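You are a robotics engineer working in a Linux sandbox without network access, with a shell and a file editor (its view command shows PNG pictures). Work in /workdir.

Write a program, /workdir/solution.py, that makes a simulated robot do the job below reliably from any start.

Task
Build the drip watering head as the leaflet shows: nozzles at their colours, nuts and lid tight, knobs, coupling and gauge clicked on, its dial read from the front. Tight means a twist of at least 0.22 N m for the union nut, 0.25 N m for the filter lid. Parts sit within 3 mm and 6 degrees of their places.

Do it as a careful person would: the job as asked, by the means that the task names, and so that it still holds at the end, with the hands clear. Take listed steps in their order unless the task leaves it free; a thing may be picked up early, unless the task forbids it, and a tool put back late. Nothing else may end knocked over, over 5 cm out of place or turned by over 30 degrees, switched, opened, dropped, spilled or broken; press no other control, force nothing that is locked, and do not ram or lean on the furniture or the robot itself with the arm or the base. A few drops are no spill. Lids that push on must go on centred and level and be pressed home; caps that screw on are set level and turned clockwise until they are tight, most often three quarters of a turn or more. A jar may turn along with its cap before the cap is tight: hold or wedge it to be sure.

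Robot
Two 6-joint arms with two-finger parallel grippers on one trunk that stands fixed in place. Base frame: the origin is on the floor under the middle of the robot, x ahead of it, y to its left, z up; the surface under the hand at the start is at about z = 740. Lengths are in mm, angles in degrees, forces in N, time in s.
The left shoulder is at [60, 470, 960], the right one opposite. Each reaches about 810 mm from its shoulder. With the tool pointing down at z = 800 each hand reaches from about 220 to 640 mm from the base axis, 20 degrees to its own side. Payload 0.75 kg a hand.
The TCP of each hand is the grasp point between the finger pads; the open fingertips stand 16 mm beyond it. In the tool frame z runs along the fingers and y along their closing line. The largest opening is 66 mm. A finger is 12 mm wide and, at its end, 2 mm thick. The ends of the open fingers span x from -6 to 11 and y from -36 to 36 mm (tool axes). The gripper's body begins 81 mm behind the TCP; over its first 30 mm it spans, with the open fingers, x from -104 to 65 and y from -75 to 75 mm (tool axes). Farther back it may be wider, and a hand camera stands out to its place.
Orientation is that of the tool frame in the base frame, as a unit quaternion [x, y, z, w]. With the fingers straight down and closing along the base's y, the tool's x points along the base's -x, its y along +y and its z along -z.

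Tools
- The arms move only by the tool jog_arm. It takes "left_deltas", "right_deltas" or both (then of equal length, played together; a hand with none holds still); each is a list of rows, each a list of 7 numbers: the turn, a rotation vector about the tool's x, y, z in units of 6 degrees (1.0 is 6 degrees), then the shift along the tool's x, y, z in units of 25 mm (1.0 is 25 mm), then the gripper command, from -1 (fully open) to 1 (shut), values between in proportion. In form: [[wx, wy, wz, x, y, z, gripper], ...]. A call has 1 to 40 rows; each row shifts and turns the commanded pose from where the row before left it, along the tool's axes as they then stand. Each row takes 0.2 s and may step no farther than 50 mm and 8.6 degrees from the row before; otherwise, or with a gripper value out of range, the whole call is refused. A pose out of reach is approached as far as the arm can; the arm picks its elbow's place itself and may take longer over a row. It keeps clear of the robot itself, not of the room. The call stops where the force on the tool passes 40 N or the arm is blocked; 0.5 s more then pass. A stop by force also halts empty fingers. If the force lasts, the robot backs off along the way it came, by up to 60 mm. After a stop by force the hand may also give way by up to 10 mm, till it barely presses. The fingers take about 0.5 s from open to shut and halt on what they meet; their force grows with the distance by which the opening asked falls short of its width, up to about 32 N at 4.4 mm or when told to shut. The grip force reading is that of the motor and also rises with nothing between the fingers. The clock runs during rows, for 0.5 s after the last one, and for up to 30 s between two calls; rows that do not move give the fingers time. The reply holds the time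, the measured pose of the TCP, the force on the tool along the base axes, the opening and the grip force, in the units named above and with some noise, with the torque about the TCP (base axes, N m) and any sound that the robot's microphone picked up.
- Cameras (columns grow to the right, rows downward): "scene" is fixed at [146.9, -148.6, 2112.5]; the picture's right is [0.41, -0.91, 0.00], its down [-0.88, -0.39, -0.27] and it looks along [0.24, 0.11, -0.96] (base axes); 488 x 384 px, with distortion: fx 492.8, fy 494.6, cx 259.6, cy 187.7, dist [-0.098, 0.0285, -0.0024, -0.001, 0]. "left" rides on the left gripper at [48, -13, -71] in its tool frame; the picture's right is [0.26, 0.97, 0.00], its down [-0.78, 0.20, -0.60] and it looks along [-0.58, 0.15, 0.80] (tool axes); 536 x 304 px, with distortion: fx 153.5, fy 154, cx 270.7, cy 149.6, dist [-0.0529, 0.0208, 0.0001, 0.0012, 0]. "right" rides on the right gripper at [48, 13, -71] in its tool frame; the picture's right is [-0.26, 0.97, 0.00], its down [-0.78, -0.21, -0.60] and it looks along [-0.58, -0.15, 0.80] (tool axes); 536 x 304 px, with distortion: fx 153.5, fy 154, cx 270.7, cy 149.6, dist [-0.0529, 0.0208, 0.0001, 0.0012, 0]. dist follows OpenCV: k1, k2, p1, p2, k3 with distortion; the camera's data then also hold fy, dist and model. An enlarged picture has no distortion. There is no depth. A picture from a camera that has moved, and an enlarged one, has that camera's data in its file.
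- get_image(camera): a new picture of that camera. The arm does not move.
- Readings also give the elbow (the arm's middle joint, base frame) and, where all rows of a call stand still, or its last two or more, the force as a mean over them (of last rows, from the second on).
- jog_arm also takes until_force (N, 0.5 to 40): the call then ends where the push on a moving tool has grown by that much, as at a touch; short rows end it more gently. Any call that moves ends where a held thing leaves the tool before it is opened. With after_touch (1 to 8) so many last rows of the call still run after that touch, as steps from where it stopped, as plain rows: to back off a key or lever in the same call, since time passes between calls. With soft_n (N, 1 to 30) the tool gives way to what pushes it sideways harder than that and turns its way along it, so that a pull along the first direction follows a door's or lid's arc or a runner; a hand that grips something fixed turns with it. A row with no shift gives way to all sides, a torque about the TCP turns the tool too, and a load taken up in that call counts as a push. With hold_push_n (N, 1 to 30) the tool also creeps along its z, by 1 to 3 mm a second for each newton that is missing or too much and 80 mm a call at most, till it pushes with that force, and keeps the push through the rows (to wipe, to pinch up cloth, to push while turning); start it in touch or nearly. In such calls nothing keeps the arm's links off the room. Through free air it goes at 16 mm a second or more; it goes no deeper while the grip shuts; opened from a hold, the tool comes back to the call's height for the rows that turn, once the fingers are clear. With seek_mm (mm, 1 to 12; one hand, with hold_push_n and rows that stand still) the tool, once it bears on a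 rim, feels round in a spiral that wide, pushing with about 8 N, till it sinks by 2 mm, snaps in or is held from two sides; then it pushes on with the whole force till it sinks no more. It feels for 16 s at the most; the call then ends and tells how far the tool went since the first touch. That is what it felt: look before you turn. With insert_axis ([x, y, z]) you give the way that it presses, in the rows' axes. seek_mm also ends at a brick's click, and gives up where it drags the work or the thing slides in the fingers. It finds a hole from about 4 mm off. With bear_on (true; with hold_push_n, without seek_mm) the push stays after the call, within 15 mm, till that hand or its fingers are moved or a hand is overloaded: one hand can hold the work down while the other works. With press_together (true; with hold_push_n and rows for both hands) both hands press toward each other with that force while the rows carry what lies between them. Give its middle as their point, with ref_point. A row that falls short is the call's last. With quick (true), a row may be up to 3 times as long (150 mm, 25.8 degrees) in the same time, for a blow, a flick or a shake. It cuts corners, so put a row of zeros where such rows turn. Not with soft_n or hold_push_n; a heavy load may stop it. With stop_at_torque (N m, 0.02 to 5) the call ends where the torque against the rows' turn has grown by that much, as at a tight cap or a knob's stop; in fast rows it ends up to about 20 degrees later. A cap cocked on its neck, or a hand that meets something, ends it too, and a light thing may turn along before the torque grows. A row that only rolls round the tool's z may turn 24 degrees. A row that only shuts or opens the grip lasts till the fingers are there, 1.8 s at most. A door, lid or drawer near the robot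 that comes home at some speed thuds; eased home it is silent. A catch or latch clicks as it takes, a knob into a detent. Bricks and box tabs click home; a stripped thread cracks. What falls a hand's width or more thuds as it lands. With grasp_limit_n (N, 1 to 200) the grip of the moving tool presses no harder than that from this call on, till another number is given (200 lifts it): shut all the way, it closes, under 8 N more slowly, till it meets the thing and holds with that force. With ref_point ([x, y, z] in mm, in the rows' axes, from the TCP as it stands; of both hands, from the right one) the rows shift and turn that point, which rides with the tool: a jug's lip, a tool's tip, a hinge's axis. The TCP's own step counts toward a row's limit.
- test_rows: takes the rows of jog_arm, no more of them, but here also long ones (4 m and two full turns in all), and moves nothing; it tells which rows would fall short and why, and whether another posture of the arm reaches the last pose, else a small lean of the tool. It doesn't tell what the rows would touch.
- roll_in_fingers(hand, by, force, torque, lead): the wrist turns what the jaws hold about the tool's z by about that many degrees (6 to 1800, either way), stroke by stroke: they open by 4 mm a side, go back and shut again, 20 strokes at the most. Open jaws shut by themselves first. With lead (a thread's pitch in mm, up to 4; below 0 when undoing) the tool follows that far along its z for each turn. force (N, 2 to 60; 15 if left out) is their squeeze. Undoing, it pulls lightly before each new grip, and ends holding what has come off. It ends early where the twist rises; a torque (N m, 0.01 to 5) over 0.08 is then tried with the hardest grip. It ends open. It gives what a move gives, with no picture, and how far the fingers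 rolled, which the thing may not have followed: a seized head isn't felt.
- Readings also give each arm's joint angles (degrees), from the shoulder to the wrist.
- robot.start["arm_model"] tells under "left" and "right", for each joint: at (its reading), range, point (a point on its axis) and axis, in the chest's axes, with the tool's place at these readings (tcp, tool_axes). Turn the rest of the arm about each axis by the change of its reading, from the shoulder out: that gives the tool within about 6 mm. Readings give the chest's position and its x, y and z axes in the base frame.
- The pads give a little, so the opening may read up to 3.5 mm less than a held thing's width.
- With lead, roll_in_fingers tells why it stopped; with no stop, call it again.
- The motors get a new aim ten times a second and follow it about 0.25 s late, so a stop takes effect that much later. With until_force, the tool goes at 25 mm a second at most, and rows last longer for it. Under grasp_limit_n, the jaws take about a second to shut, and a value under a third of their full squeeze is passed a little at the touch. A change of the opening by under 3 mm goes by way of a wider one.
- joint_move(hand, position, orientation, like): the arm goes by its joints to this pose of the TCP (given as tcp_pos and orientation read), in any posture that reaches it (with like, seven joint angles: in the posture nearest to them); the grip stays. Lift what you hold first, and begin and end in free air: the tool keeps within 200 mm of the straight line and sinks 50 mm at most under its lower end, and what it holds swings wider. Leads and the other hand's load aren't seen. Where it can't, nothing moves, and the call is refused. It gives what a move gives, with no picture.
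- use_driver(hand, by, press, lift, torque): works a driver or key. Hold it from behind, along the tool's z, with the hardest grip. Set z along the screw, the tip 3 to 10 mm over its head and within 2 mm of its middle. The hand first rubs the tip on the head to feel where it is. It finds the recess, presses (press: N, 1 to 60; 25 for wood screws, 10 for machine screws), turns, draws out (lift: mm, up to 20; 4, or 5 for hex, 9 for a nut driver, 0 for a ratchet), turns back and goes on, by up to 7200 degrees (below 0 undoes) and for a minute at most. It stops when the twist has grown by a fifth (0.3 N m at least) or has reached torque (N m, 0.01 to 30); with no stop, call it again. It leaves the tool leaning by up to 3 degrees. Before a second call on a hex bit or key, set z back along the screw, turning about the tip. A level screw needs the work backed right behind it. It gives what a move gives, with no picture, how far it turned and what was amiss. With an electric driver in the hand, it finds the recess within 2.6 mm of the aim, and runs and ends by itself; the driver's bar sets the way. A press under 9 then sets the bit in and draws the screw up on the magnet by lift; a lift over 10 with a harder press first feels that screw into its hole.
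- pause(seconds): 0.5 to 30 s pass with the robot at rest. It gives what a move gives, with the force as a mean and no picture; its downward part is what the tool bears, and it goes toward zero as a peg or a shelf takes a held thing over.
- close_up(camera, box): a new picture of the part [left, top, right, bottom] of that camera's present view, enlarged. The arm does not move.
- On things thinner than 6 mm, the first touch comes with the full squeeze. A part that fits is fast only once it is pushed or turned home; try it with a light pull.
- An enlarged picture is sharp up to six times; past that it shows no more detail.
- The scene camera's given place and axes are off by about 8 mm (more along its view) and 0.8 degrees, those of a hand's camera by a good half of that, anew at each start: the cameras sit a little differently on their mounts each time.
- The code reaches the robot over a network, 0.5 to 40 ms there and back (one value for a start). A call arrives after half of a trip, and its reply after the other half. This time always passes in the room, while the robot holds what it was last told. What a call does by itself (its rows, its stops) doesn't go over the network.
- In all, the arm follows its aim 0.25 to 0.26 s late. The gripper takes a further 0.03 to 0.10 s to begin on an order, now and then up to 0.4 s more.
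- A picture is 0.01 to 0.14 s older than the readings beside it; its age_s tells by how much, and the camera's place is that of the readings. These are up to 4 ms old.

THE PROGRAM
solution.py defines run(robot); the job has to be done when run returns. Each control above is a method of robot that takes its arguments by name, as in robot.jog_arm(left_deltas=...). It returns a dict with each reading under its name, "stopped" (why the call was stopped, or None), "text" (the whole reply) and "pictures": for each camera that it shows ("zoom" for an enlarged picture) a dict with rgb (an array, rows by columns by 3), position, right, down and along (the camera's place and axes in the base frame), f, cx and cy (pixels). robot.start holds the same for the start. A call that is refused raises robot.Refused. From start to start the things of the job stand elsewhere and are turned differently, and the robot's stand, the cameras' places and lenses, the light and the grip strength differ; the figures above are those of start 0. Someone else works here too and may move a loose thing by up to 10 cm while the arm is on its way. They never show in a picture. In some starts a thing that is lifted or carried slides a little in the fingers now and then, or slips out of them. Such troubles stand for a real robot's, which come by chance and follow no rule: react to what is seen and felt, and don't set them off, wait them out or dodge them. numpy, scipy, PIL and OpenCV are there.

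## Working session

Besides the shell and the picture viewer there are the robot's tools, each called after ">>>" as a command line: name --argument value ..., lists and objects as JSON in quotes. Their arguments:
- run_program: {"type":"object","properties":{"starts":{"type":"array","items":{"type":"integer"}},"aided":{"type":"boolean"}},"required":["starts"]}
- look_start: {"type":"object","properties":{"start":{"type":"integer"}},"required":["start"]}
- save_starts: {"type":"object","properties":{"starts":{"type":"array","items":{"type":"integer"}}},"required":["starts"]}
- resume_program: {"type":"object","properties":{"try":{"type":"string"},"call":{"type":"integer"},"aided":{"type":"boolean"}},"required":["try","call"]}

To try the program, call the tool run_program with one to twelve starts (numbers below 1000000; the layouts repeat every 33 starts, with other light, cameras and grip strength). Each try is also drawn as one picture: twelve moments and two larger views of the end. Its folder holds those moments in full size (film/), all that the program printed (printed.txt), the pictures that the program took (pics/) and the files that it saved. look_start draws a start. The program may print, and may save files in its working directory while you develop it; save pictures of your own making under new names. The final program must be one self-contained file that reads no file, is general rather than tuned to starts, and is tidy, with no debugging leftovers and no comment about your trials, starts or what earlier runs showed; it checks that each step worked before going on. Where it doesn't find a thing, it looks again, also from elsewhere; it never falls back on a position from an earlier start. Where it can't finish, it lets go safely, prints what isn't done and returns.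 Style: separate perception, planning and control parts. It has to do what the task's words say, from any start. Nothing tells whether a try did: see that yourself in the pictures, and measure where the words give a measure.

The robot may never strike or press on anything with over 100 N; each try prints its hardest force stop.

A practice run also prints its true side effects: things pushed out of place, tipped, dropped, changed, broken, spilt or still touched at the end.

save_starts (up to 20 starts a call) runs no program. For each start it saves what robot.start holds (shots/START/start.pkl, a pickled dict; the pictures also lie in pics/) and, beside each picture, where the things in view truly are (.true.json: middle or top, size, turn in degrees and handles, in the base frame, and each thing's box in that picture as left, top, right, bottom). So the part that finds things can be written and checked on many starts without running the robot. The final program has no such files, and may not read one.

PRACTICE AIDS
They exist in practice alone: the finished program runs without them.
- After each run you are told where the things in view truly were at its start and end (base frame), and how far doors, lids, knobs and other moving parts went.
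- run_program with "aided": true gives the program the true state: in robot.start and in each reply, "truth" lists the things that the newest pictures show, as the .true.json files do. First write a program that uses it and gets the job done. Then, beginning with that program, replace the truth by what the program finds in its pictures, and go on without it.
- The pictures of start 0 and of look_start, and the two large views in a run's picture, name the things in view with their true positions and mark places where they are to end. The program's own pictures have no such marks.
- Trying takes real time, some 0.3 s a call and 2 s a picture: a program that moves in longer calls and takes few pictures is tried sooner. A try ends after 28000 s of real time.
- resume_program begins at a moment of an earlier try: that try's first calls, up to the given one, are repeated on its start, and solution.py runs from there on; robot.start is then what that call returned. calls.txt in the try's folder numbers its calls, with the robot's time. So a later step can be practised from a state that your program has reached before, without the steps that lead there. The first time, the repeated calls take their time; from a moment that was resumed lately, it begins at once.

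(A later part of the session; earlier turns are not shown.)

View /workdir/dev/t.png

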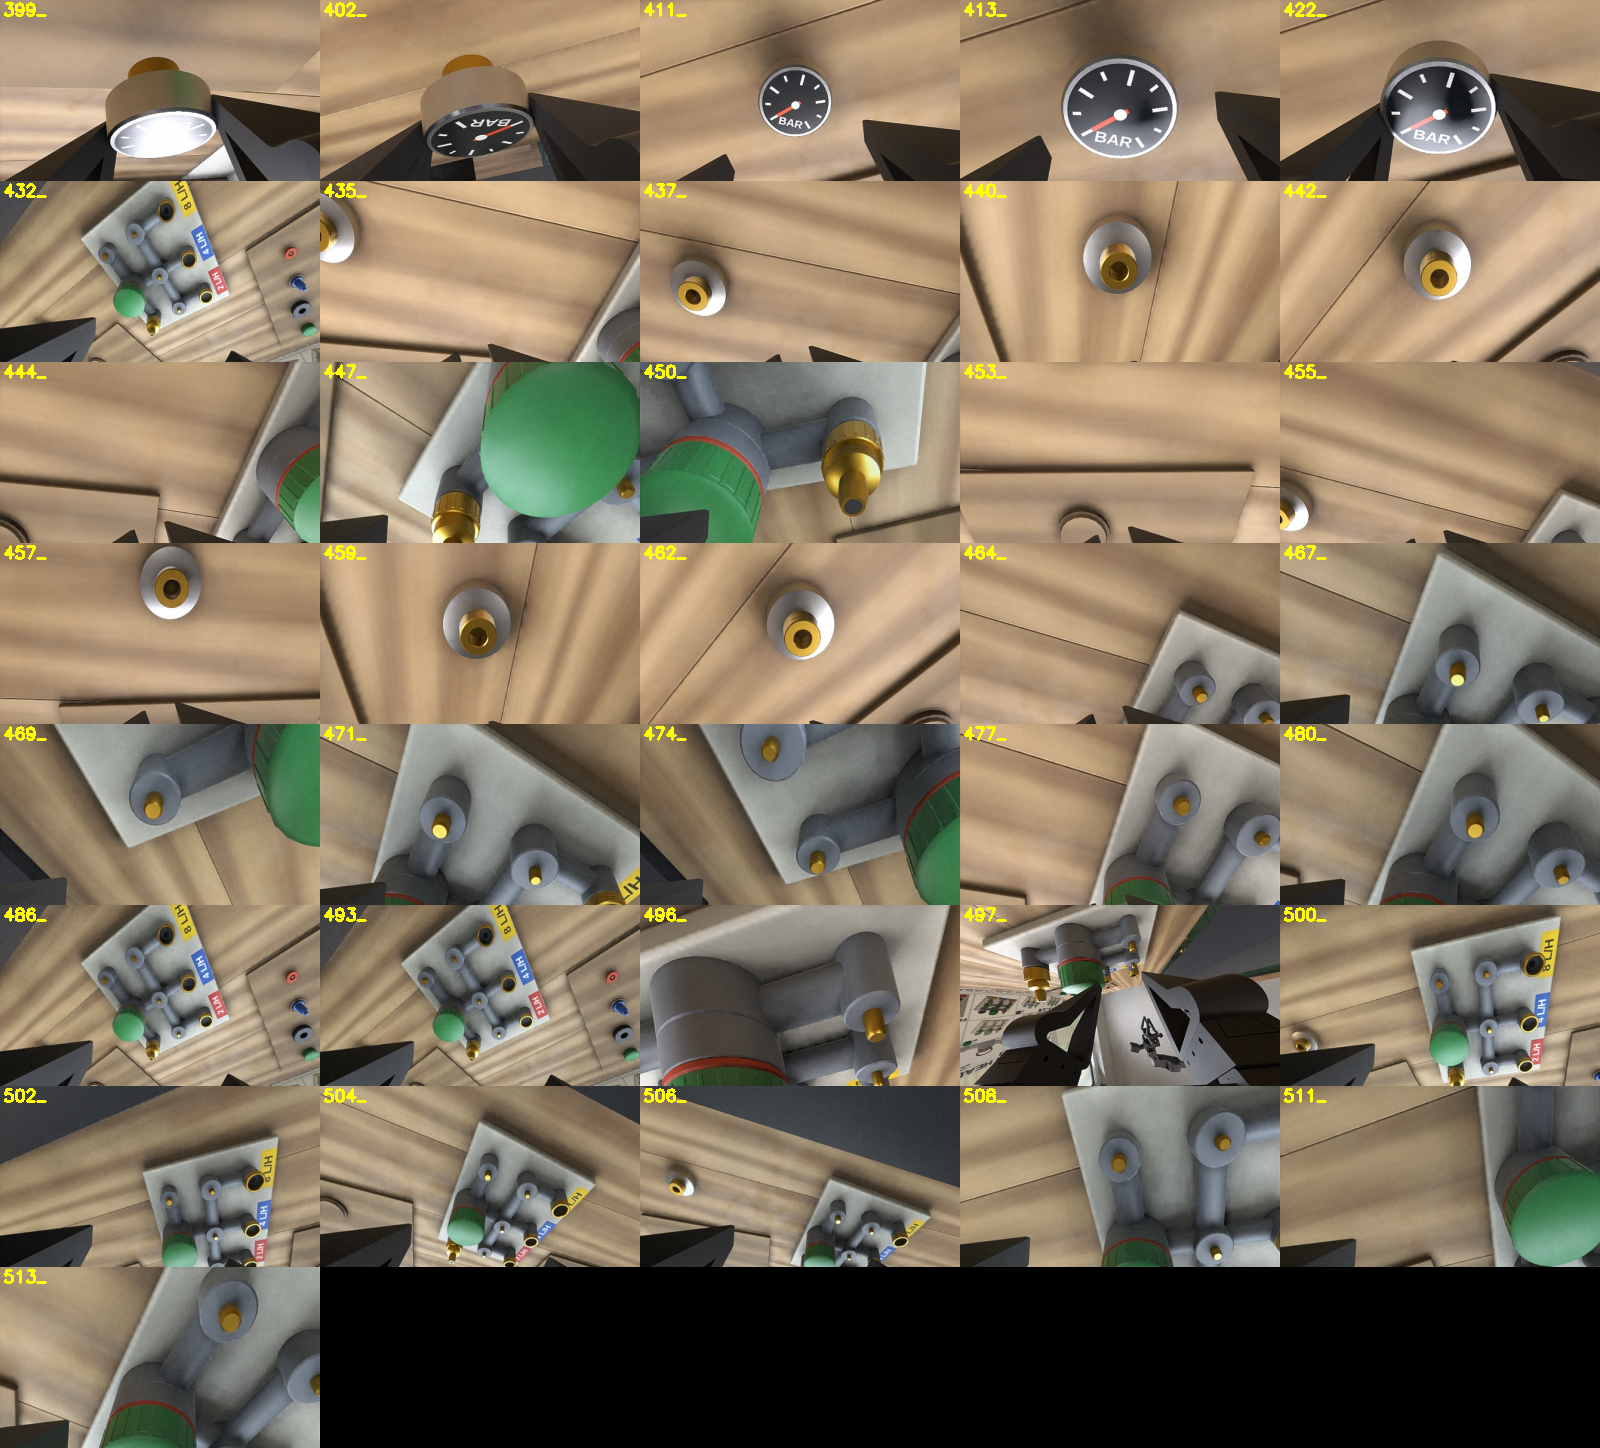

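```bash
cd /workdir && cat src/20_models.py src/35_finding.py | head -c 29500
```

```text
# ======================================================================================
# Models: the shapes of the hand, the plate and the parts
# ======================================================================================

TABLE, TABLE_FRONT = 740.0, 190.0
BOARD = TABLE + 8.0
STAND_FRONT, STAND_TOP = 180.0, 845.0       # the robot's own stand


class Shape:
    """The edges that a thing shows in a picture, and the cylinders that it fills."""

    def __init__(self):
        self.circles, self.walls, self.pipes, self.lines, self.cylinders = [], [], [], [], []
        self.rims = []      # circles that show at one height on the eye's side and at another beyond

    def add_post(self, x, y, sections, circles):
        """An upright round thing: sections are (radius, z, radius, z), circles (radius, z)."""
        for r0, z0, r1, z1 in sections:
            self.walls.append((x, y, r0, z0, r1, z1))
            self.cylinders.append((x, y, z0, x, y, z1, min(r0, r1)))
        self.circles += [(x, y, z, r) for r, z in circles]

    def add_pipe(self, a, b, radius):
        self.pipes.append((np.array(a, float), np.array(b, float), radius))
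        self.cylinders.append((*a, *b, radius))

    def add_lines(self, *corners):
        self.lines += [(np.array(a, float), np.array(b, float)) for a, b in zip(corners, corners[1:])]

    def solids(self, at):
        """Rows of (one end, other end, radius) in the base frame."""
        c = np.array(self.cylinders, float).reshape(-1, 7)
        return np.c_[carry(at, c[:, :3]), carry(at, c[:, 3:6]), c[:, 6]]

    def edges(self, eye, step):
        """Points on the edges as seen from the eye, and the edges' directions there."""
        points, directions, lines = [], [], list(self.lines)
        for x, y, near, far, r in [(x, y, z, z, r) for x, y, z, r in self.circles] + self.rims:
            a = np.linspace(0, 2 * np.pi, max(6, int(2 * np.pi * r / step)), endpoint=False)
            z = np.where(eye[0] * np.cos(a) + eye[1] * np.sin(a) > r, near, far)
            points.append(np.stack([x + r * np.cos(a), y + r * np.sin(a), z], 1))
            directions.append(np.stack([-np.sin(a), np.cos(a), 0 * a], 1))
        for x, y, r0, z0, r1, z1 in self.walls:
            to_eye = eye - (x, y, z0)
            cosine = (r0 + to_eye[2] * (r1 - r0) / (z1 - z0)) / (np.hypot(*to_eye[:2]) + 1e-9)
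            for side in (-1, 1) if abs(cosine) < 1 else ():
                a = np.arctan2(to_eye[1], to_eye[0]) + side * np.arccos(cosine)
                out = np.array([np.cos(a), np.sin(a), 0])
                lines.append((r0 * out + (x, y, z0), r1 * out + (x, y, z1)))
        for a, b, r in self.pipes:
            axis = unit(b - a)
            to_eye = eye - a - axis * ((eye - a) @ axis)
            cosine = min(r / length(to_eye), 1)
            for side in (-1, 1):
                out = cosine * unit(to_eye) + side * np.sqrt(1 - cosine ** 2) * np.cross(axis, unit(to_eye))
                lines.append((a + r * out, b + r * out))
        for a, b in lines:
            count = max(1, int(length(b - a) / step))
            points.append(a + ((np.arange(count) + 0.5) / count)[:, None] * (b - a))
            directions.append(np.tile(unit(b - a), (count, 1)))
        return np.vstack(points), np.vstack(directions)


# One finger in tool axes, with y counted outward from half the opening: z, x from, x to, y from, y to.
FINGER = [(16, -1.2, 8.5, 0, 2.1), (-30, -17.6, 18, 4.4, 21.7), (-47, -23, 26.5, 6, 26), (-81, -26, 26, 7, 28)]
FINGERTIP, PAD = np.array([3.6, 0.0, 16.0]), np.array([3.6, 0.0, 13.0])
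FINGER_CORNERS = np.array([[(x, y, z) for x in (x0, x1) for y in (y0, y1)] for z, x0, x1, y0, y1 in FINGER])
FINGER_PLANES = [np.unique(ConvexHull(np.vstack(pair)).equations.round(5), axis=0)
                 for pair in zip(FINGER_CORNERS, FINGER_CORNERS[1:])]


def lattice(*spans):
    """The points of a lattice, given (from, to, count) for each axis."""
    return np.array(list(itertools.product(*[np.linspace(*span) for span in spans])))


FINGER_SKIN = np.vstack([lattice((x0, x1, 5), (y0, y1, 3), (z, z, 1))
                         for z in (16, 12, 8, 3, -3, -10, -18, -27, -37, -47, -60, -72)
                         for x0, x1, y0, y1 in [[np.interp(z, *np.array(FINGER)[::-1, [0, k]].T) for k in (1, 2, 3, 4)]]])
HAND_SKIN = np.vstack([lattice((-42, 42, 7), (-75, 75, 11), (-81, -111, 2)),
                       lattice((-104, 65, 13), (-35, 35, 6), (-81, -111, 2)),
                       lattice((32, 64, 3), (-33, 33, 5), (-66, -66, 1)),
                       lattice((-45, 45, 4), (-45, 45, 4), (-140, -220, 3))])


def finger_skin(gap):
    """Points all over both fingers, in tool axes."""
    return np.vstack([(FINGER_SKIN + (0, gap / 2, 0)) * (1, side, 1) for side in (-1, 1)])


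def finger_shape(gap):
    """The straight outlines of the open fingertips, in tool axes."""
    shape = Shape()
    for side in (-1, 1):
        for line in ([(0.0, -0.08, 16), (7.3, -0.08, 16)], [(-1.87, 0.1, 14.2), (-14.05, 3.44, -20)],
                     [(8.92, 2.91, 14.08), (13.45, 12.32, -8)]):
            shape.add_lines(*[(x, side * (gap / 2 + y), z) for x, y, z in line])
    return shape


# The plate's frame lies on the table under its middle, with the labels toward -y.
PLATE_SIZE = np.array([119.4, 99.5, 15.0])
COLUMNS = (-78.0, 0.0, 78.0)
LABEL_ROW, OUTLET_ROW, VALVE_ROW, REAR_ROW = -86.8, -58.3, 1.7, 65.7


def plate_shape():
    shape, (w, d, top), pipe = Shape(), PLATE_SIZE, 27.35
    for x in COLUMNS:
        shape.add_post(x, OUTLET_ROW, [(13.0, top, 13.0, 46.3), (13.25, 46.3, 13.25, 56.4)],
                       [(13.0, top), (13.25, 46.3), (13.25, 56.4), (10.65, 56.4)])
        shape.add_post(x, VALVE_ROW, [(14.95, top, 14.95, 47.25), (3.5, 47.25, 3.5, 58.1)],
                       [(14.95, top), (14.95, 47.25), (3.5, 47.25), (3.5, 58.1)])
        shape.add_pipe((x, OUTLET_ROW, pipe), (x, VALVE_ROW, pipe), 9.0)
        shape.add_lines((x + 27.8, -96.3, top), (x + 27.8, -77.2, top), (x - 27.8, -77.2, top), (x - 27.8, -96.3, top))
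    for x, body, shoulder, stud, end in ((-78, 15.65, 45.55, 7.3, 63.6), (78, 13.6, 45.45, 4.4, 57.6)):
        shape.add_post(x, REAR_ROW, [(body, top, body, shoulder), (stud, shoulder, stud, end)],
                       [(body, top), (body, shoulder), (stud, shoulder), (stud, end)])
    shape.add_post(0, REAR_ROW, [(28.8, top, 28.8, 61.4), (23.65, 61.4, 23.65, 78.4)],
                   [(28.8, top), (28.8, 61.4), (23.65, 78.4), (20.55, 78.4)])
    for y in (VALVE_ROW, REAR_ROW):
        shape.add_pipe((-78, y, pipe), (78, y, pipe), 11.05)
    shape.add_pipe((0, VALVE_ROW, pipe), (0, REAR_ROW, pipe), 11.05)
    shape.add_lines(*[(x * w, y * d, top - 0.5) for x, y in ((-1, -1), (1, -1), (1, 1), (-1, 1), (-1, -1))])
    return shape


PLATE = plate_shape()
PLATE_CORNERS = np.array([(-1, -1, 1), (1, -1, 1), (1, 1, 1), (-1, 1, 1)]) * PLATE_SIZE
LABEL_CORNERS = lattice((-28, 28, 2), (LABEL_ROW - 10, LABEL_ROW + 10, 2), (PLATE_SIZE[2], PLATE_SIZE[2], 1))
PLATE_HULL = np.vstack([PLATE_CORNERS, PLATE_CORNERS * (1, 1, 0), lattice((-98, 98, 2), (-75, 95, 2), (80, 80, 1))])
PLATE_POSTS = [(x, y, r) for x, y, z0, _, _, z1, r in PLATE.cylinders if z0 == PLATE_SIZE[2] and r < 20]


def lathe(profile, circles):
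    """A round part from its outline and its visible circles, both as (radius, z)."""
    shape = Shape()
    shape.add_post(0, 0, [(*a, *b) for a, b in zip(profile, profile[1:]) if b[1] > a[1]], circles)
    return shape


def circle(radius, z, count=16):
    a = np.linspace(0, 2 * np.pi, count, endpoint=False)
    return np.c_[radius * np.cos(a), radius * np.sin(a), np.full(count, z)]


def thin_ring(outer, inner, height):
    """A ring of which only the silhouette counts."""
    shape, corners = Shape(), circle((outer + inner) / 2, height / 2, 12)
    shape.rims = [(0, 0, 0.8, height - 0.8, outer), (0, 0, height - 0.8, 0.8, inner)]
    shape.cylinders = [(*a, *b, 1.5) for a, b in zip(corners, np.roll(corners, 1, 0))]
    return shape


@dataclass(eq=False)
class Kind:
    """A kind of part. Its frame lies in the middle of its underside."""
    name: str
    colour: str
    shape: Shape
    grip_width: float
    grip_height: float      # of the fingertips over its underside
    squeeze: float
    steepest: float         # how far the tool may lean while it puts the part on
    raised: float = 0.0     # how high its holder keeps it over the board
    reversible: bool = False
    shiny: bool = False     # its sides mirror the table
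    farthest: float = np.inf    # an arm that reaches farther gives way too much to push it on straight

    def __post_init__(self):
        rings = {(r, z) for _, _, z, r in self.shape.circles} | {w[k:k + 2] for w in self.shape.walls for k in (2, 4)}
        rings |= {(rim[4], z) for rim in self.shape.rims for z in rim[2:4]}
        self.hull = np.vstack([circle(r, z) for r, z in sorted(rings)])
        self.radius, self.height = self.hull[:, 0].max(), self.hull[:, 2].max()
        self.middle = UP * self.height / 2

    def resting(self, x, y, level, turn=np.eye(3)):
        """The pose in which it rests on a level with its middle over a place."""
        dx, dy, _ = turn @ self.middle
        return pose((x - dx, y - dy, level - (self.hull @ turn[2]).min()), turn)


NOZZLE_SHAPE = lathe([(10, 0), (10, 6.8), (6.4, 6.8), (6.4, 32.5), (2.9, 35), (2.9, 43), (2.2, 46)],
                     [(10, 6.8), (2.2, 46)])
NOZZLES = {colour: Kind(colour + " nozzle", colour, NOZZLE_SHAPE, 12.8, 21, 20, 35) for colour in ("red", "blue", "yellow")}
SCREEN = Kind("filter screen", "grey",
              lathe([(14, 0), (14, 47.5)], [(14, z) for z in (0.5, 5, 15, 19, 29, 33, 43)] + [(13, 48), (10.3, 48)]),
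              28, 38, 20, 35, reversible=True, shiny=True)
GASKET = Kind("filter gasket", "red", thin_ring(29, 24.3, 4), 58, 1.5, 10, 20, raised=7, reversible=True)
LID = Kind("filter lid", "green", lathe([(28.9, 0.5), (28.9, 29)], [(24.3, 0.5), (28.45, 0.9), (28.45, 30)]), 57.8, 14, 200, 30)
COUPLING = Kind("hose coupling", "yellow",
                lathe([(14.7, 0), (14.7, 20.3), (12.6, 20.3), (12.6, 30.5), (6.3, 34), (6.3, 48), (5, 52.8)],
                      [(14.6, 0), (14.4, 20.3), (12.6, 30.5), (5.1, 52.8), (3.6, 52.8)]), 25, 25, 200, 30, farthest=605)
GAUGE = Kind("pressure gauge", "grey",
             lathe([(11, 0), (11, 16), (21.7, 16), (21.7, 31)], [(11, 0.3), (21.7, 16), (21.1, 32), (19.6, 32)]),
             43.4, 19, 200, 30, shiny=True)
KNOB = Kind("valve knob", "green", lathe([(14.4, 2), (14.4, 16.5)], [(4.4, 0.1), (13.95, 0.1), (14, 18)]), 27.8, 6, 200, 35)
SEAL = Kind("rubber seal", "red", lathe([(9.8, 1), (9.8, 4)], [(9.8, 0.9), (8.8, 5), (4.9, 5)]),
            20, 2.6, 6, 20, raised=7, reversible=True)
NUT = Kind("union nut", "grey", lathe([(18.2, 0.5), (18.2, 15)], [(13.4, 0.5), (17.3, 0.7), (17.35, 16.1), (7.5, 16.1)]),
           35.6, 4, 200, 30)
GASKET_WALL = 26.6          # the middle of the gasket's wall lies this far from its axis
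RINGS = (SEAL, GASKET)
# How a part is pressed from above: the opening of the fingers, and the height of their tips on it.
PRESSED = {COUPLING: (16, 33), GAUGE: (0.5, 32), KNOB: (0.5, 18), GASKET: (66, 0), SEAL: (5, 5)}
KINDS = [SCREEN, GASKET, LID, COUPLING, GAUGE, KNOB, SEAL, NUT, *NOZZLES.values()]
KITS = ((GASKET, LID, COUPLING, GAUGE), (KNOB, SEAL, NUT, *NOZZLES.values()))       # each is laid out on a board


WELL_SEEN = 0.62


@dataclass(eq=False)
class Part:
    kind: Kind
    pose: np.ndarray
    score: float = 1.0      # how well it was seen
    dial: float = 0.0       # by how much a gauge's dial is turned in its frame

    @property
    def centre(self):
        return carry(self.pose, self.kind.middle)

    @property
    def hull(self):
        return carry(self.pose, self.kind.hull)

    @property
    def solids(self):
        return self.kind.shape.solids(self.pose)

    @property
    def upright(self):
        return self.pose[2, 2] > 0.7

    def carried(self, by):
        return Part(self.kind, by @ self.pose, self.score, self.dial)


@dataclass(eq=False)
class Seat:
    """Where a part belongs on the plate. The heights are those of the part's underside."""
    kind: Kind
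    x: float
    y: float
    rim: float              # where it first meets the plate's fitting
    rest: float             # how far the hand takes it down
    home: float             # where it ends
    fastening: str = "none"
    height: float = None    # where the part is now, if it is there
    turned: float = 0.0     # how far it has been screwed on
    low_side: np.ndarray = None     # the way from the neck to the lowest spot of a gasket that hangs on it
    fast: bool = False      # clicked on, tight or lying flat
    done: bool = False

    def occupy(self):
        self.height = self.rest if self.fastening == "screw" else self.home

    def empty(self):
        self.height, self.turned, self.low_side, self.fast, self.done = None, 0.0, None, False, False

    def at(self, z, yaw=0.0):
        return flat_pose(self.x, self.y, z, yaw)


def leaflet_steps(colours):
    """The seats in the order of the leaflet, given the colours of the three labels."""
    return ([Seat(SCREEN, 0, REAR_ROW, 78.4, 42.0, 42.0), Seat(GASKET, 0, REAR_ROW, 78.4, 77.4, 61.4),
             Seat(LID, 0, REAR_ROW, 78.4, 75.0, 66.0, "screw"), Seat(COUPLING, -78, REAR_ROW, 63.6, 45.3, 45.7, "click"),
             Seat(GAUGE, 78, REAR_ROW, 57.6, 45.5, 46.0, "click")]
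            + [Seat(KNOB, x, VALVE_ROW, 58.1, 47.3, 48.0, "click") for x in COLUMNS]
            + [Seat(SEAL, x, OUTLET_ROW, 56.4, 54.6, 46.0) for x in COLUMNS]
            + [Seat(NOZZLES[colour], x, OUTLET_ROW, 56.4, 51.0, 51.0) for x, colour in zip(COLUMNS, colours)]
            + [Seat(NUT, x, OUTLET_ROW, 97.0, 54.5, 48.3, "screw") for x in COLUMNS])


# ======================================================================================
# Perception: finding the plate and the parts
# ======================================================================================

# Colours as the logarithms of red and of blue over green.
COLOURS = {"wood": (0.18, -0.22), "red": (0.73, -0.16), "green": (-0.45, -0.26), "blue": (-0.33, 0.54),
           "yellow": (0.17, -0.86), "grey": (-0.03, 0.06)}


def white_balance(view, plate, others):
    """The gains with which a camera shows the plate as grey."""
    points = carry(plate, lattice((-112, 112, 29), (-70, 95, 22), (PLATE_SIZE[2], PLATE_SIZE[2], 1)))
    columns, rows = view.pixels(points[view.shows(points, PLATE.solids(plate), others)]).round().astype(int).T
    colour = np.percentile(view.rgb[rows, columns], 30, axis=0) + 1
    return colour[1] / colour


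def colour_mask(view, colour):
    if "colours" not in view.maps:
        logs = np.log(view.smooth + 10)
        chroma = logs[..., None, ::2] - logs[..., None, 1:2]
        view.maps["colours"] = length(chroma - np.float32(list(COLOURS.values()))).argmin(-1)
    return view.maps["colours"] == list(COLOURS).index(colour)


def edges_of(view, kind):
    """The view in which a part's edges are sought. The gasket's are faint, so only its redness is kept."""
    if kind is not GASKET:
        return view
    logs, tint = np.log(view.smooth + 10), copy.copy(view)
    red = logs[..., :1] - logs[..., 1:2]
    tint.smooth = np.repeat(150 * (red - max(float(np.median(red)), 0.17) - 0.1).clip(0, 0.3), 3, 2)
    tint.maps, tint.grain = {}, 3.0
    return tint


def silhouette(view, points):
    return cv2.convexHull(view.pixels(points).clip(-3000, 3000).astype(np.float32))


def filled(view, outlines, grown=0):
    """A mask of the picture's pixels inside the outlines."""
    mask = np.zeros(view.rgb.shape[:2], np.uint8)
    for outline in outlines:
        cv2.fillConvexPoly(mask, outline.round().astype(np.int32), 1)
    return cv2.dilate(mask, np.ones((2 * grown + 1,) * 2, np.uint8)) > 0


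def finger_mask(view):
    fingers = [carry(view.tool, (np.vstack(pair) + (0, view.gap / 2, 0)) * (1, side, 1))
               for side in (-1, 1) for pair in zip(FINGER_CORNERS[:2], FINGER_CORNERS[1:3])]
    return filled(view, [silhouette(view, finger) for finger in fingers], grown=int(view.focal / 60))


def blobs(view, colour, hidden):
    """The outlines of the patches of a colour, and whether each is seen whole."""
    mask = cv2.morphologyEx((colour_mask(view, colour) & ~hidden).astype(np.uint8), cv2.MORPH_OPEN, np.ones((3, 3)))
    border = cv2.dilate(np.pad(hidden[1:-1, 1:-1], 1, constant_values=True).astype(np.uint8), np.ones((3, 3)))
    for contour in cv2.findContours(mask, cv2.RETR_EXTERNAL, cv2.CHAIN_APPROX_NONE)[0]:
        if cv2.contourArea(contour) > 25:
            whole = border[contour[:, 0, 1], contour[:, 0, 0]].mean() < 0.1
            yield cv2.convexHull(contour).astype(np.float32), whole


def overlap(a, b):
    common = cv2.intersectConvexConvex(a, b)[0]
    return common / (cv2.contourArea(a) + cv2.contourArea(b) - common + 1e-6)


def centre_of(outline):
    moments = cv2.moments(outline)
    return np.array([moments["m10"], moments["m01"]]) / (moments["m00"] + 1e-9)


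def coloured_points(kind, at):
    """The points that bound the patch of colour that a part shows."""
    return carry(at, kind.hull[kind.hull[:, 2] > kind.height - 1.5] if kind.shiny and at[2, 2] > 0.7 else kind.hull)


def share_of(view, colour, points, others=NO_SOLIDS):
    """The share of the visible points that show a colour."""
    columns, rows = view.pixels(points[view.shows(points, others=others)]).round().astype(int).T
    return colour_mask(view, colour)[rows, columns].sum() / max(len(rows), 4)


def colour_share(view, kind, at, others=NO_SOLIDS):
    """The share of a part's visible surface that shows its colour."""
    points = coloured_points(kind, at)
    return share_of(view, kind.colour, points.mean(0) + (points - points.mean(0)) * (0.92 if kind is GASKET else 0.75), others)


def attitudes(kind):
    """The ways in which a part may be laid out: upright or on its side."""
    yield np.eye(3)
    if kind not in RINGS:
        slant = np.degrees(np.arctan2(3.6, 30)) if kind.shape is NOZZLE_SHAPE else 0
        for yaw in range(0, 180 if kind.reversible else 360, 15):
            yield rot(UP * yaw) @ rot((0, 90 + slant, 0))


def spread_for(kind, at, across, height):
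    """How far a part that rests may be from a pose: one that stands can only be shifted."""
    if at[2, 2] < 0.7:
        return [across, across, height, 3, 3, 12]
    return [across, across, height] + [8 if kind in RINGS else 0.3] * 2 + [0.01]


def explain_blob(view, outline, kind):
    """The pose of a part that best explains a patch of colour."""
    guesses = []
    for turn in attitudes(kind):
        at = kind.resting(0, 0, BOARD + kind.raised, turn)
        at = shifted(at, (view.on_level(centre_of(outline), at[2, 3]) - at[:3, 3]))
        for _ in range(2):
            points = coloured_points(kind, at)
            here, there = view.on_level(np.array([centre_of(silhouette(view, points)), centre_of(outline)]),
                                        points[:, 2].mean())
            at = shifted(at, there - here)
        guesses.append((overlap(silhouette(view, coloured_points(kind, at)), outline), at))
    fits, edges = [Fit(np.eye(4))], edges_of(view, kind)
    for match, at in guesses[:1] + sorted(guesses[1:], key=lambda guess: -guess[0])[:2]:
        if match > 0.35:
            start, _ = slide(edges, kind.shape, at, 5, 0.7)
            fit = fit_edges(edges, kind.shape, start, spread_for(kind, at, 8, 4), 2)
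            match = max(overlap(silhouette(view, points), outline)
                        for points in (coloured_points(kind, fit.pose), carry(fit.pose, kind.hull)))
            fit.score *= min(1, match / 0.8) * (1 if at[2, 2] > 0.7 else 0.85)
            if kind in RINGS:
                fit.score *= 1 - 0.5 * share_of(view, kind.colour, carry(fit.pose, circle(1.5, kind.height, 6)))
            fits.append(fit)
    return max(fits, key=lambda fit: fit.score)


def find_parts(view, kinds, ignored=()):
    """The parts that a view shows whole. `ignored` are sets of points that bound other things."""
    hidden, found = finger_mask(view) | filled(view, [silhouette(view, points) for points in ignored]), []
    for colour in dict.fromkeys(kind.colour for kind in kinds):
        for outline, whole in blobs(view, colour, hidden):
            if whole:
                trials = [(kind, explain_blob(view, outline, kind)) for kind in kinds if kind.colour == colour]
                found.append(max(trials, key=lambda trial: trial[1].score))
    return [Part(kind, fit.pose, fit.score) for kind, fit in found if fit.score > 0.45]


def fit_resting(view, part, reach, others):
    """Finds a part again that rests within a reach of where it was."""
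    kind, edges = part.kind, edges_of(view, part.kind)
    start, _ = slide(edges, kind.shape, part.pose, reach, 0.7, others)
    fit = fit_edges(edges, kind.shape, start, spread_for(kind, start, 8, 6), 4 if kind is GASKET else 2, others, worth=25)
    if kind is SEAL and angle_between(fit.pose[:3, 2], UP) < 10:
        level = flat_pose(*fit.pose[:3, 3], heading(start[:, 0]))
        fit = fit_edges(view, kind.shape, level, [8, 8, 6, 0.01, 0.01, 0.01], 1, others)
    fit.score *= min(1, colour_share(view, kind, fit.pose, others) / 0.6)
    return fit


def fit_held(view, load, sure):
    """Finds a part between the fingers, also where it has slid or swung in them; `sure` if it was seen there before."""
    kind, at, pad = load.kind, view.tool @ load.pose, carry(view.tool, PAD)
    forward = unit(np.cross(view.tool[:3, 1], at[:3, 2]))
    axes = np.column_stack([forward, np.cross(at[:3, 2], forward), at[:3, 2]])
    edges, droop = edges_of(view, kind), 3 if kind is GASKET else 1.5
    fits = [fit_edges(edges, kind.shape, at, [2, 1, 2, droop, 2.5, 0.01], 1.5, worth=30, axes=axes)]
    if sure:
        fits.append(fit_edges(edges, kind.shape, at, [0.3] * 5 + [0.01], 0.4, axes=axes))
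        fits[0].score -= 0.06
    if max(fit.score for fit in fits) < 0.7:
        for x, z, swung in itertools.product((-4, 0, 4), (0, -5), (-12, 0, 12)):
            start = pose(pad + axes @ (x, 0, z), rot(axes[:, 1] * swung)) @ pose(-pad) @ at
            fits.append(fit_edges(edges, kind.shape, start, [4, 1, 4, droop, 8, 0.01], 2.5, worth=30, axes=axes))
            fits[-1].score -= 0.1
    for fit in fits:
        fit.score *= min(1, colour_share(view, kind, fit.pose) / 0.5)
    return max(fits, key=lambda fit: fit.score)


def fit_seated(view, seat, plate, others):
    """Finds a part on its fitting, also where it stands too high or aside, or hangs askew as the gasket may."""
    kind, edges, others = seat.kind, edges_of(view, seat.kind), np.vstack([others, PLATE.solids(plate)])

    def fit_from(start, credit=1.0):
        fit = fit_edges(edges, kind.shape, start, [2, 2, 4, 4, 4, 0.01], 3, others, worth=30)
        fit.score *= credit * min(1, colour_share(view, kind, fit.pose, others) / 0.5)
        return fit

    fits = [fit_from(plate @ seat.at(seat.height))]
    for z in (seat.height + 2, seat.rim):
        if fits[-1].score <= 0.8:
            fits.append(fit_from(slide(edges, kind.shape, plate @ seat.at(z), 8, 0.7, others)[0], 0.9))
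    if kind is not GASKET:
        return max(fits, key=lambda fit: fit.score)
    fits += [fit_from(plate @ seat.at(seat.home + 10.5, yaw) @ pose(turn=rot((0, 19, 0)))) for yaw in range(0, 360, 45)]
    return max(fits, key=lambda fit: fit.evidence)


def judge_seat(view, seat, plate, fit):
    """Whether a part is on its seat, and whether it lies flat. A seal shows as red in the outlet's mouth, not on its rim."""
    if seat.kind is SEAL:
        mouth, rim = (share_of(view, "red", carry(plate @ seat.at(seat.rim), circle(r, 0, 24))) for r in (6.5, 12.3))
        return mouth > 0.3 and rim < 0.2, mouth > 0.75
    off = twist_between(plate @ seat.at(seat.height), fit.pose)
    errors = np.array([length(off[:2]), abs(off[2]), length(off[3:5])])
    there = fit.score > 0.5 and (errors < {GASKET: (6, 16, 30), SCREEN: (3, 5, 5)}.get(seat.kind, (4, 8, 12))).all()
    if there and seat.kind is GAUGE:
        dial, match = read_dial(view, fit.pose)
        there = match < 0.35 or abs(dial) < 5.5
    return there, seat.kind is not GASKET or (errors[1:] < (5, 10)).all()


def fit_plate(view, guess, reach, others):
    """Finds the plate again within a reach of where it was."""
    if reach < 6:
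        return fit_edges(view, PLATE, guess, [4, 4, 3, 0.7, 0.7, 1], reach, others, worth=60)
    turned = [slide(view, PLATE, guess @ flat_pose(0, 0, 0, yaw), reach, 2.5, others) for yaw in range(-9, 10, 3)]
    return fit_edges(view, PLATE, max(turned, key=lambda trial: trial[1])[0], [30, 30, 20, 5, 5, 8], 7, others, worth=60)


def find_plate(view, others):
    """Finds the plate anywhere in a view."""
    centres = view.on_level(lattice((0.2, 0.8, 6), (0.25, 0.75, 3)) * view.size, TABLE)
    rough = [slide(view, PLATE, flat_pose(*centre, yaw), 45, 3.5, others) for centre in centres for yaw in range(0, 360, 9)]
    finer = [slide(view, PLATE, at, 15, 3.5, others) for at, _ in sorted(rough, key=lambda guess: -guess[1])[:30]]
    finer.sort(key=lambda guess: -guess[1] * len(view.outline(PLATE, guess[0], others)[0]) ** 0.5)
    return max((fit_plate(view, at, 15, others) for at, _ in finer[:4]), key=lambda fit: fit.score * min(1, fit.points / 250))


def label_votes(view, plate):
    """For each label, the share of it that shows each of the nozzles' colours."""
    patch = np.array([(x, LABEL_ROW + y, PLATE_SIZE[2]) for x in range(-24, 25, 4) for y in range(-6, 7, 3)])
    votes = []
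    for column in COLUMNS:
        points = carry(plate, patch + (column, 0, 0))
        columns, rows = view.pixels(points[view.shows(points, PLATE.solids(plate))]).round().astype(int).T
        votes.append([colour_mask(view, colour)[rows, columns].sum() / len(patch) for colour in NOZZLES])
    return np.array(votes)


def dial_pattern(image):
    """The fine detail of a dial, drawn at 3 pixels per mm, by angle and radius."""
    detail = cv2.GaussianBlur(image, (0, 0), 1.0) - cv2.GaussianBlur(image, (0, 0), 5.0)
    return [cv2.warpPolar(detail, (54, 360), (66 + dx, 66 + dy), 54, cv2.INTER_LINEAR)[:, 12:]
            for dx, dy in itertools.product((0, -1.5, 1.5), repeat=2)]


def drawn_dial():
    """The gauge's face when it is read from -y: nine ticks, the needle at the first, and BAR below the hub."""
    image = np.zeros((133, 133), np.uint8)
    strokes = [(225 - 33.75 * k, 15.2 if k % 2 else 12.8, 18, 255) for k in range(9)] + [(225, 0, 13, 150)]
    for angle, inner, outer, white in strokes:
        way = 3 * np.array([np.cos(np.radians(angle)), -np.sin(np.radians(angle))])
        ends = [tuple(np.round((66 + radius * way) * 16).astype(int)) for radius in (inner, outer)]
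        cv2.line(image, *ends, white, 3, cv2.LINE_AA, 4)
    cv2.putText(image, "BAR", (43, 107), cv2.FONT_HERSHEY_SIMPLEX, 0.76, 255, 2, cv2.LINE_AA)
    return dial_pattern(image.astype(np.float32))[0]


def read_dial(view, at):
    """By how much a gauge's dial is turned in the frame of a pose, and how well it then matches."""
    steps = (np.arange(133) - 66) / 3
    face = np.stack([*np.meshgrid(steps, -steps), np.full((133, 133), GAUGE.height)], -1)
    drawn, matches = drawn_dial(), []
    for seen in dial_pattern(view.sample(view.pixels(carry(at, face))).mean(2)):
        spectrum = (np.fft.rfft(seen, axis=0) * np.fft.rfft(drawn, axis=0).conj()).sum(1)
        matches.append(np.fft.irfft(spectrum) / (np.linalg.norm(seen) * np.linalg.norm(drawn) + 1e-6))
    matches = np.max(matches, axis=0)
    return wrap(-float(matches.argmax())), float(matches.max())
```

```bash
cd /workdir && sed -n 1,360p src/50_planning.py
```

```text
# ======================================================================================
# Planning
# ======================================================================================

@dataclass
class Bench:
    """What is known of the things on the table."""
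    plate: Mark = None
    seats: list = field(default_factory=list)       # in the order of the leaflet
    loose: list = field(default_factory=list)       # parts that lie about
    boards: list = field(default_factory=list)      # the near and far corners of boxes that hold the boards
    last_seen: dict = field(default_factory=dict)   # where a part of each kind went missing
    back: float = 700.0                             # from here on the leaflet may lean

    @property
    def open_seats(self):
        return [seat for seat in self.seats if not seat.done]

    def place(self, seat, z=0.0):
        return carry(self.plate.pose, (seat.x, seat.y, z))

    def mounted(self, without=None):
        return [Part(seat.kind, self.plate.pose @ seat.at(seat.height))
                for seat in self.seats if seat.height is not None and seat is not without]

    def beneath(self, seat):
        """The parts that lie open to view on the same fitting, while this one is not there yet."""
        below = [other for other in self.seats if other.done and (other.x, other.y) == (seat.x, seat.y)]
        return [] if seat.height is not None else below[-1:] if seat.kind is NUT else below

    def solids(self, without=None):
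        """The cylinders that the parts fill, but for one loose part or one seat's."""
        return np.vstack([NO_SOLIDS] + [part.solids for part in self.loose + self.mounted(without) if part is not without])

    def patches(self, colour):
        """Sets of points that bound the known parts and the label of a colour."""
        labels = [carry(self.plate.pose, LABEL_CORNERS + (seat.x, 0, 0)) for seat in self.seats if seat.kind is NOZZLES.get(colour)]
        return labels + [part.hull for part in self.loose + self.mounted() if part.kind.colour == colour]

    def grounded(self, part):
        """The part's pose, raised or lowered to the table or the plate if it is seen that near to them."""
        hull = part.hull
        on_plate = (abs(carry(inverse(self.plate.pose), hull)[:, :2]) < PLATE_SIZE[:2] - 2).all(1)
        above = (hull[:, 2] - TABLE - PLATE_SIZE[2] * on_plate).min()
        return shifted(part.pose, -above * UP) if above < 4 else part.pose

    def missing(self):
        """The kinds of the parts that are still needed and have not been seen well."""
        needed = Counter(seat.kind for seat in self.seats if seat.height is None)
        return needed - Counter(part.kind for part in self.loose if part.score > WELL_SEEN)

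    def outline_boards(self):
        for kit in KITS:
            hulls = [part.hull[:, :2] for part in self.loose if part.kind in kit and part.score > WELL_SEEN]
            if hulls:
                low, high = np.vstack(hulls).min(0) - (40, 55), np.vstack(hulls).max(0) + (40, 55)
                outward = np.array([0, 300 * np.sign(low[1] + high[1])])
                self.boards.append((np.minimum(low, low + outward), np.maximum(high, high + outward)))
        self.back = max([carry(self.plate.pose, PLATE_CORNERS)[:, 0].max() + 30] + [high[0] for _, high in self.boards])

    def board_overlap(self, points):
        """How deep level points reach into the boxes of the boards."""
        return max([-1e3] + [np.minimum(points - low, high - points).min(-1).max() for low, high in self.boards])


class Room:
    """How high things stand over each spot of the table, for things grown sideways by several margins."""

    CELL, COLUMNS, ROWS = 2.0, 550, 800

    def __init__(self, bench, without=None):
        solids = bench.solids(without)
        if bench.plate:
            solids = np.vstack([solids, PLATE.solids(bench.plate.pose)])
        lean = length(unit(solids[:, 3:6] - solids[:, :3])[:, :2])
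        tops = solids[:, [2, 5]].max(1) + lean * solids[:, 6]
        self.heights = {}
        for margin in (2, 7, 16):
            leaflet = 2 * (np.arange(self.COLUMNS) * self.CELL + margin - bench.back).clip(min=0)
            heights = self.heights[margin] = np.tile(np.float32(TABLE + leaflet), (self.ROWS, 1))
            for low, high in bench.boards if margin > 2 else ():
                cv2.rectangle(heights, *self.cells([low, high]).tolist(), BOARD, -1)
            if bench.plate:
                slab = carry(bench.plate.pose, PLATE_CORNERS + margin * np.sign(PLATE_CORNERS))
                cv2.fillConvexPoly(heights, self.cells(slab), TABLE + PLATE_SIZE[2])
            heights[:, :round((STAND_FRONT + margin / 2) / self.CELL)] = STAND_TOP
            for k in tops.argsort():
                width = round(2 * (solids[k, 6] + margin) / self.CELL)
                cv2.line(heights, *self.cells([solids[k, :3], solids[k, 3:6]]).tolist(), tops[k], width)

    def cells(self, points):
        cells = np.asarray(points)[:, :2] / self.CELL + (0.5, self.ROWS / 2 + 0.5)
        return cells.clip(0, (self.COLUMNS - 1, self.ROWS - 1)).astype(np.int32)

    def clearance(self, points, margin):
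        """How far the points stay above all things."""
        columns, rows = self.cells(points).T
        return (points[:, 2] - self.heights[margin][rows, columns]).min()

    def cost(self, chain, tool, gap):
        """How awkward a pose of a hand is: infinite where it is out of reach or touches something."""
        if tool[2, 2] > -0.55 or chain.span(tool) > chain.REACH - 13:
            return np.inf
        fingers, hand = carry(tool, finger_skin(gap)), carry(tool, HAND_SKIN)
        if self.clearance(fingers, 2) < 0 or self.clearance(hand, 7) < 4:
            return np.inf
        crowding = max(0, -self.clearance(fingers, 7) - 8) + max(0, 20 - self.clearance(hand, 16))
        return reach_cost(chain, tool) + 0.12 * crowding

    def way(self, chain, start, goal, skin):
        """Postures that lift a hand, take it across over all things and lower it into the goal."""
        for level in np.arange(min(start[2, 3], goal[2, 3]), TABLE + 260, 15) if goal[2, 3] < TABLE + 260 else [0]:
            ends = [drawn_in(chain, shifted(tool, UP * max(0, level - tool[2, 3]))) for tool in (start, goal)]
            across = np.vstack([carry(chain.forward(angles), skin) for angles in np.linspace(*ends, 16)])
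            if across[:, 2].min() > BOARD + 60 and self.clearance(across, 16) > 18:
                break
        steep = [drawn_in(chain, shifted(tool, UP * np.clip(level - tool[2, 3], 0, 20))) for tool in (start, goal)]
        return [steep[0], *ends, steep[1], drawn_in(chain, goal)]


def reach_cost(chain, tool):
    """How awkward a pose is for an arm. The robot keeps clear of its stand by its readings, so these count too."""
    angles, span = chain.backward(tool), chain.span(tool)
    if angles is None or angles[4] < 14:
        return np.inf
    if tool[0, 3] < STAND_FRONT + 150:
        x, _, z = carry(chain.forward(angles - chain.errors), HAND_SKIN).T
        if ((x < STAND_FRONT + 5) & (z < STAND_TOP + 5)).any():
            return np.inf
    lean = angle_between(tool[:3, 2], -UP)
    excesses = ((span - 555) / 15, (300 - span) / 40, angles[1] + 9 - chain.limits[1, 1],
                25 - angles[4], (abs(angles[5]) - 150) / 6)
    return (np.maximum(excesses, 0) ** 2).sum() + (lean / 22) ** 2 + (angles[3] / 45) ** 2 + (angles[5] / 140) ** 2


def drawn_in(chain, tool):
    """The posture for a pose, or for the nearest one toward the shoulder that is within reach."""
    inward = unit((chain.shoulder - tool[:3, 3]) * (1, 1, 0))
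    for way, tilt in itertools.product(range(0, 120, 6), (0, 4, -4)):
        angles = chain.backward(moved(tool, np.r_[way * inward, tilt * np.cross(UP, inward)]))
        if angles is not None:
            return angles
    raise Trouble(f"no posture near {tool[:3, 3].round()}")


def innermost(chain):
    """How near to the robot a hand can still turn a nut."""
    angles = drawn_in(chain, pose((250, 0, TABLE + 60), tool_turn(0)))
    return STAND_FRONT + 62 + max(0, (chain.forward(angles) - chain.forward(angles - chain.errors))[0, 3])


def parking(chain):
    side = np.sign(chain.shoulder[1])
    return pose((300, 400 * side, TABLE + 240), tool_turn(-15 * side))


def viewpoint(chain, mount, target, distance, pitch=0, turn=0):
    """A pose in which the hand's camera sees a target from a distance, clear of the fingers; None if there is none."""
    sight = unit(np.r_[-0.18 * unit(mount[:2, 3]), 1])
    for less, lean in itertools.product((1, 0.8, 0.6), range(pitch, 56, 5)):
        axes = tool_turn(heading(target - chain.shoulder) + turn, lean)
        tool = pose(target - axes @ (mount[:3, 3] + less * distance * sight), axes)
        tool = shifted(tool, tool[:3, 2] * min(0, (TABLE + 150 - tool[2, 3]) / tool[2, 2]))
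        if chain.span(tool) < chain.REACH - 14 and chain.backward(tool) is not None:
            return tool
    return None


# --- Taking a part from one place to another ------------------------------------------

YAWS = np.arange(0, 360, 15)


@dataclass
class Transfer:
    cost: float = np.inf
    hand: str = None
    hold: np.ndarray = None     # the part's pose in the tool's frame
    twist: np.ndarray = None    # how the part's frame is turned first to suit the hand
    target: np.ndarray = None   # the pose into which it is put
    gap: float = None           # how far the fingers are opened to take it


def cheapest(transfers):
    return min(transfers, key=lambda transfer: transfer.cost, default=Transfer())


def by_wall(hold):
    return abs(hold[1, 3]) > GASKET_WALL / 2


def opening(kind, hold, play=18):
    return 9 if by_wall(hold) else min(66, kind.grip_width + play)


def holds(kind, pitches, cramped=False):
    """Poses that a part may have in the hand. The gasket is taken by its wall, which keeps it round, if there is room."""
    for pitch, side in itertools.product(pitches, (-1, 1) if kind is GASKET and not cramped else (0,)):
        axes = tool_turn(0, pitch)
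        yield inverse(pose((0, side * (GASKET_WALL + 0.8), kind.grip_height + 3) - axes @ PAD, axes))


def twists(part):
    """The turns of a part's frame that leave it as it looks, and after which level jaws can close on it."""
    if abs(part.pose[2, 2]) > 0.7:
        return [flat_pose(0, 0, 0, yaw) for yaw in YAWS]
    level = flat_pose(0, 0, 0, heading(part.pose[2]))
    ends = [level] + [level @ pose(2 * part.kind.middle, rot((0, 180, 0)))] * part.kind.reversible
    return [end @ flat_pose(0, 0, 0, yaw) for end in ends for yaw in (0, 180)]


def wall_costs(chain, tools):
    """The gasket's wall is best taken where it is highest, with the jaws closing across the arm, which is exact that way."""
    outward = unit((tools[:, :3, 3] - chain.shoulder) * (1, 1, 0))
    return 0.5 * (tools[:, 2, 3].max() - tools[:, 2, 3]) + 4 * (tools[:, :3, 1] * outward).sum(1) ** 2


class Planner:
    """Chooses the hand, the grip and the places for each move."""

    EASY = 12.0         # a transfer that costs less needs no stop on the way
    STOP = 6.0          # the cost of a stop on the way

    def __init__(self, bench, chains):
        self.bench, self.chains = bench, chains

    def transfer(self, room, part, targets, pitches, matched=False, farthest=np.inf):
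        """The easiest way to bring a part into one of the target poses; if matched, into the one of its own turn."""
        turns, best = twists(part), Transfer()
        at = max(part.pose, self.bench.grounded(part), key=lambda at: at[2, 3])
        for cramped in (False, True):
            if best.cost < np.inf:
                break
            for (hand, chain), hold in itertools.product(self.chains.items(), holds(part.kind, pitches, cramped)):
                tools, gap = [at @ turn @ inverse(hold) for turn in turns], opening(part.kind, hold, 7 if cramped else 18)
                take = np.array([room.cost(chain, tool, gap) for tool in tools]) + 8 * cramped
                if by_wall(hold):
                    take += wall_costs(chain, np.array(tools))
                if take.min() < best.cost:
                    put = np.array([room.cost(chain, tool, opening(part.kind, hold) - 8) for tool in targets @ inverse(hold)])
                    put += (max(0, length((targets[0][:3, 3] - chain.shoulder)[:2]) - farthest) / 10) ** 2
                    i, k = [(take + put).argmin()] * 2 if matched else (take.argmin(), put.argmin())
                    best = cheapest([best, Transfer(take[i] + put[k], hand, hold, turns[i], targets[k], gap)])
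        return best

    def to_seat(self, part, seat, room=None):
        if not part.upright:
            return Transfer()
        targets = [self.bench.plate.pose @ seat.at(seat.rest + 4, yaw - part.dial) for yaw in YAWS]
        pitches = range(0, int(part.kind.steepest) + 1, 5)
        return self.transfer(room or Room(self.bench, part), part, targets, pitches, part.kind is GAUGE, part.kind.farthest)

    def free_spots(self, room, kind, near, keep_out=None):
        """Places on the bare table, far enough from all things, the handiest first."""
        spots, around = [], np.vstack([circle(kind.radius + r, TABLE + 1, 24) for r in (-8, 10, 28)])
        for spot in lattice((255, 575, 9), (-440, 440, 23), (0, 0, 1)):
            outside = keep_out is None or cv2.pointPolygonTest(keep_out, tuple(spot[:2]), True) < -70
            if outside and room.clearance(around + spot, 7) > 0:
                spots.append(spot)
        chosen = []
        reaches = np.array([[length((spot - chain.shoulder)[:2]) for chain in self.chains.values()] for spot in spots])
        for unease in (abs(reaches[:, 0] - 400), abs(reaches[:, 1] - 400), reaches.max(1) / 2) if spots else ():
            unease = unease + 0.15 * length(np.array(spots)[:, :2] - near[:2])
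            chosen += [k for k in unease.argsort()[:2] if k not in chosen]
        return [spots[k] for k in chosen]

    def raisable(self, room, part):
        """Whether a part that lies can be taken so that the same grip sets it upright."""
        return any(room.cost(chain, part.pose @ turn @ inverse(hold), opening(part.kind, hold)) < self.EASY
                   for chain in self.chains.values() for hold in holds(part.kind, (-40, 45, 50)) for turn in twists(part))

    def to_table(self, part, seat=None, keep_out=None):
        """The easiest way to set a part on the table, as upright as can be, and then handy for its seat.

        A squat part that is let go at a slant falls upright by itself.
        """
        room, kind = Room(self.bench, part), part.kind
        pitches = range(0, 51, 5) if part.upright else range(-180, 180, 5)
        spots = self.free_spots(room, kind, part.centre, keep_out)
        for lean in (0, 30, 90, 180) if kind.radius > 0.75 * kind.height else (0, 90):
            turns = [rot(UP * yaw) @ rot((0, way, 0)) for yaw in YAWS for way in {lean, -lean}]
            transfers = []
            for x, y, _ in spots:
                targets = [kind.resting(x, y, TABLE, turn) for turn in turns]
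                targets = [target for target in targets if lean != 90 or self.raisable(room, Part(kind, target))]
                transfer = self.transfer(room, part, targets, pitches) if targets else Transfer()
                if transfer.cost < np.inf and seat and not lean:
                    staged = Part(kind, transfer.target, dial=part.dial - heading(transfer.twist[:, 0]))
                    transfer.cost += min(self.to_seat(staged, seat, room).cost, 40)
                transfers.append(transfer)
            if cheapest(transfers).cost < np.inf or part.pose[2, 2] > 0.99:
                break
        return cheapest(transfers)

    def next_move(self, part, seat):
        """A transfer that brings a part nearer to its seat, and whether it ends there."""
        direct = self.to_seat(part, seat)
        if direct.cost > self.EASY:
            staged = self.to_table(part, seat)
            if staged.cost + self.STOP < direct.cost:
                return staged, False
        if direct.cost == np.inf:
            raise Trouble(f"no way to take the {part.kind.name} at {part.centre.round()}")
        return direct, True

    def to_rest(self, hand, load, near):
        """Where a part that is in the hand already is best set down: upright, if the hold allows it."""
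        room, chain, kind = Room(self.bench), self.chains[hand], load.kind
        spots = self.free_spots(room, kind, near)
        upright, as_held = [rot(UP * yaw) for yaw in YAWS], [tool_turn(yaw, 10) @ load.pose[:3, :3] for yaw in YAWS]
        for turns, drop in itertools.product((upright, as_held), (0, 4, 10)):
            targets = [kind.resting(x, y, TABLE + drop, turn) for x, y, _ in spots for turn in turns]
            best = cheapest(Transfer(room.cost(chain, target @ inverse(load.pose), opening(kind, load.pose) - 8),
                                     target=target) for target in targets)
            if best.cost < np.inf:
                return best.target
        raise Trouble(f"no place to put the {kind.name} down")

    def screwing(self, place):
        """The hand that turns a nut or a lid."""
        return min(self.chains, key=lambda hand: length((place - self.chains[hand].shoulder)[:2]))

    def pressing(self, seat):
        """The hand, and its pose on the plate, that presses a part home from above; for the gasket, one that straddles it."""
        room, (gap, top), plate = Room(self.bench, seat), PRESSED[seat.kind], self.bench.plate.pose
        place, presses = self.bench.place(seat, seat.home + top), []
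        clear, steepest = UP * max(0, seat.rim + 4 - seat.home - top), 20 if seat.kind in RINGS else 40
        for (hand, chain), pitch, turn in itertools.product(self.chains.items(), range(0, steepest + 1, 5), range(-90, 91, 15)):
            tool, askew = pose(place, tool_turn(heading(place - chain.shoulder) + turn, pitch)) @ pose(-FINGERTIP), 0
            if seat.kind is GASKET:
                along = tool[:3, 1] @ plate[:3, :3] @ seat.low_side
                tool, askew = tool @ pose((0, 4 * np.sign(along), 0)), 1 - along ** 2
            cost = room.cost(chain, shifted(tool, clear), gap) + max(0, chain.span(tool) - 530) / 15 + 40 * askew
            presses.append(Transfer(cost, hand, target=tool))
        if cheapest(presses).cost == np.inf:
            raise Trouble(f"no way to press the {seat.kind.name} home")
        return cheapest(presses).hand, inverse(plate) @ cheapest(presses).target

    # --- Bringing the plate within reach ----------------------------------------------

    def plate_cost(self, plate, limits):
        """How awkward the work that is left would be with the plate in a pose, and whether it could be done."""
        corners = carry(plate, PLATE_CORNERS)[:, :2]
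        border = np.linspace(corners, np.roll(corners, 1, 0), 12).reshape(-1, 2)
        cost = 0.4 * max(0, TABLE_FRONT + 8 - corners[:, 0].min()) + 0.3 * max(0, self.bench.board_overlap(border))
        feasible = True
        for seat in self.bench.open_seats:
            place = carry(plate, (seat.x, seat.y, 0))
            reaches = {hand: length((place - chain.shoulder)[:2]) for hand, chain in self.chains.items()}
            sides = [np.sign(part.centre[1]) for part in self.bench.loose if part.kind is seat.kind]
            pitch = max(0, reaches["left" if sum(sides) > 0 else "right"] - 560) / 3.4
            cost += min((pitch / 22) ** 2 + 0.5 * max(0, pitch - seat.kind.steepest), 5)
            if seat.fastening == "screw":
                hand = self.screwing(place)
                cost += (max(0, reaches[hand] - 555) / 10) ** 2 + (max(0, limits[hand] + 5 - place[0]) / 6) ** 2
                feasible &= reaches[hand] < 579 and place[0] > limits[hand] - 5
        return cost, feasible
```

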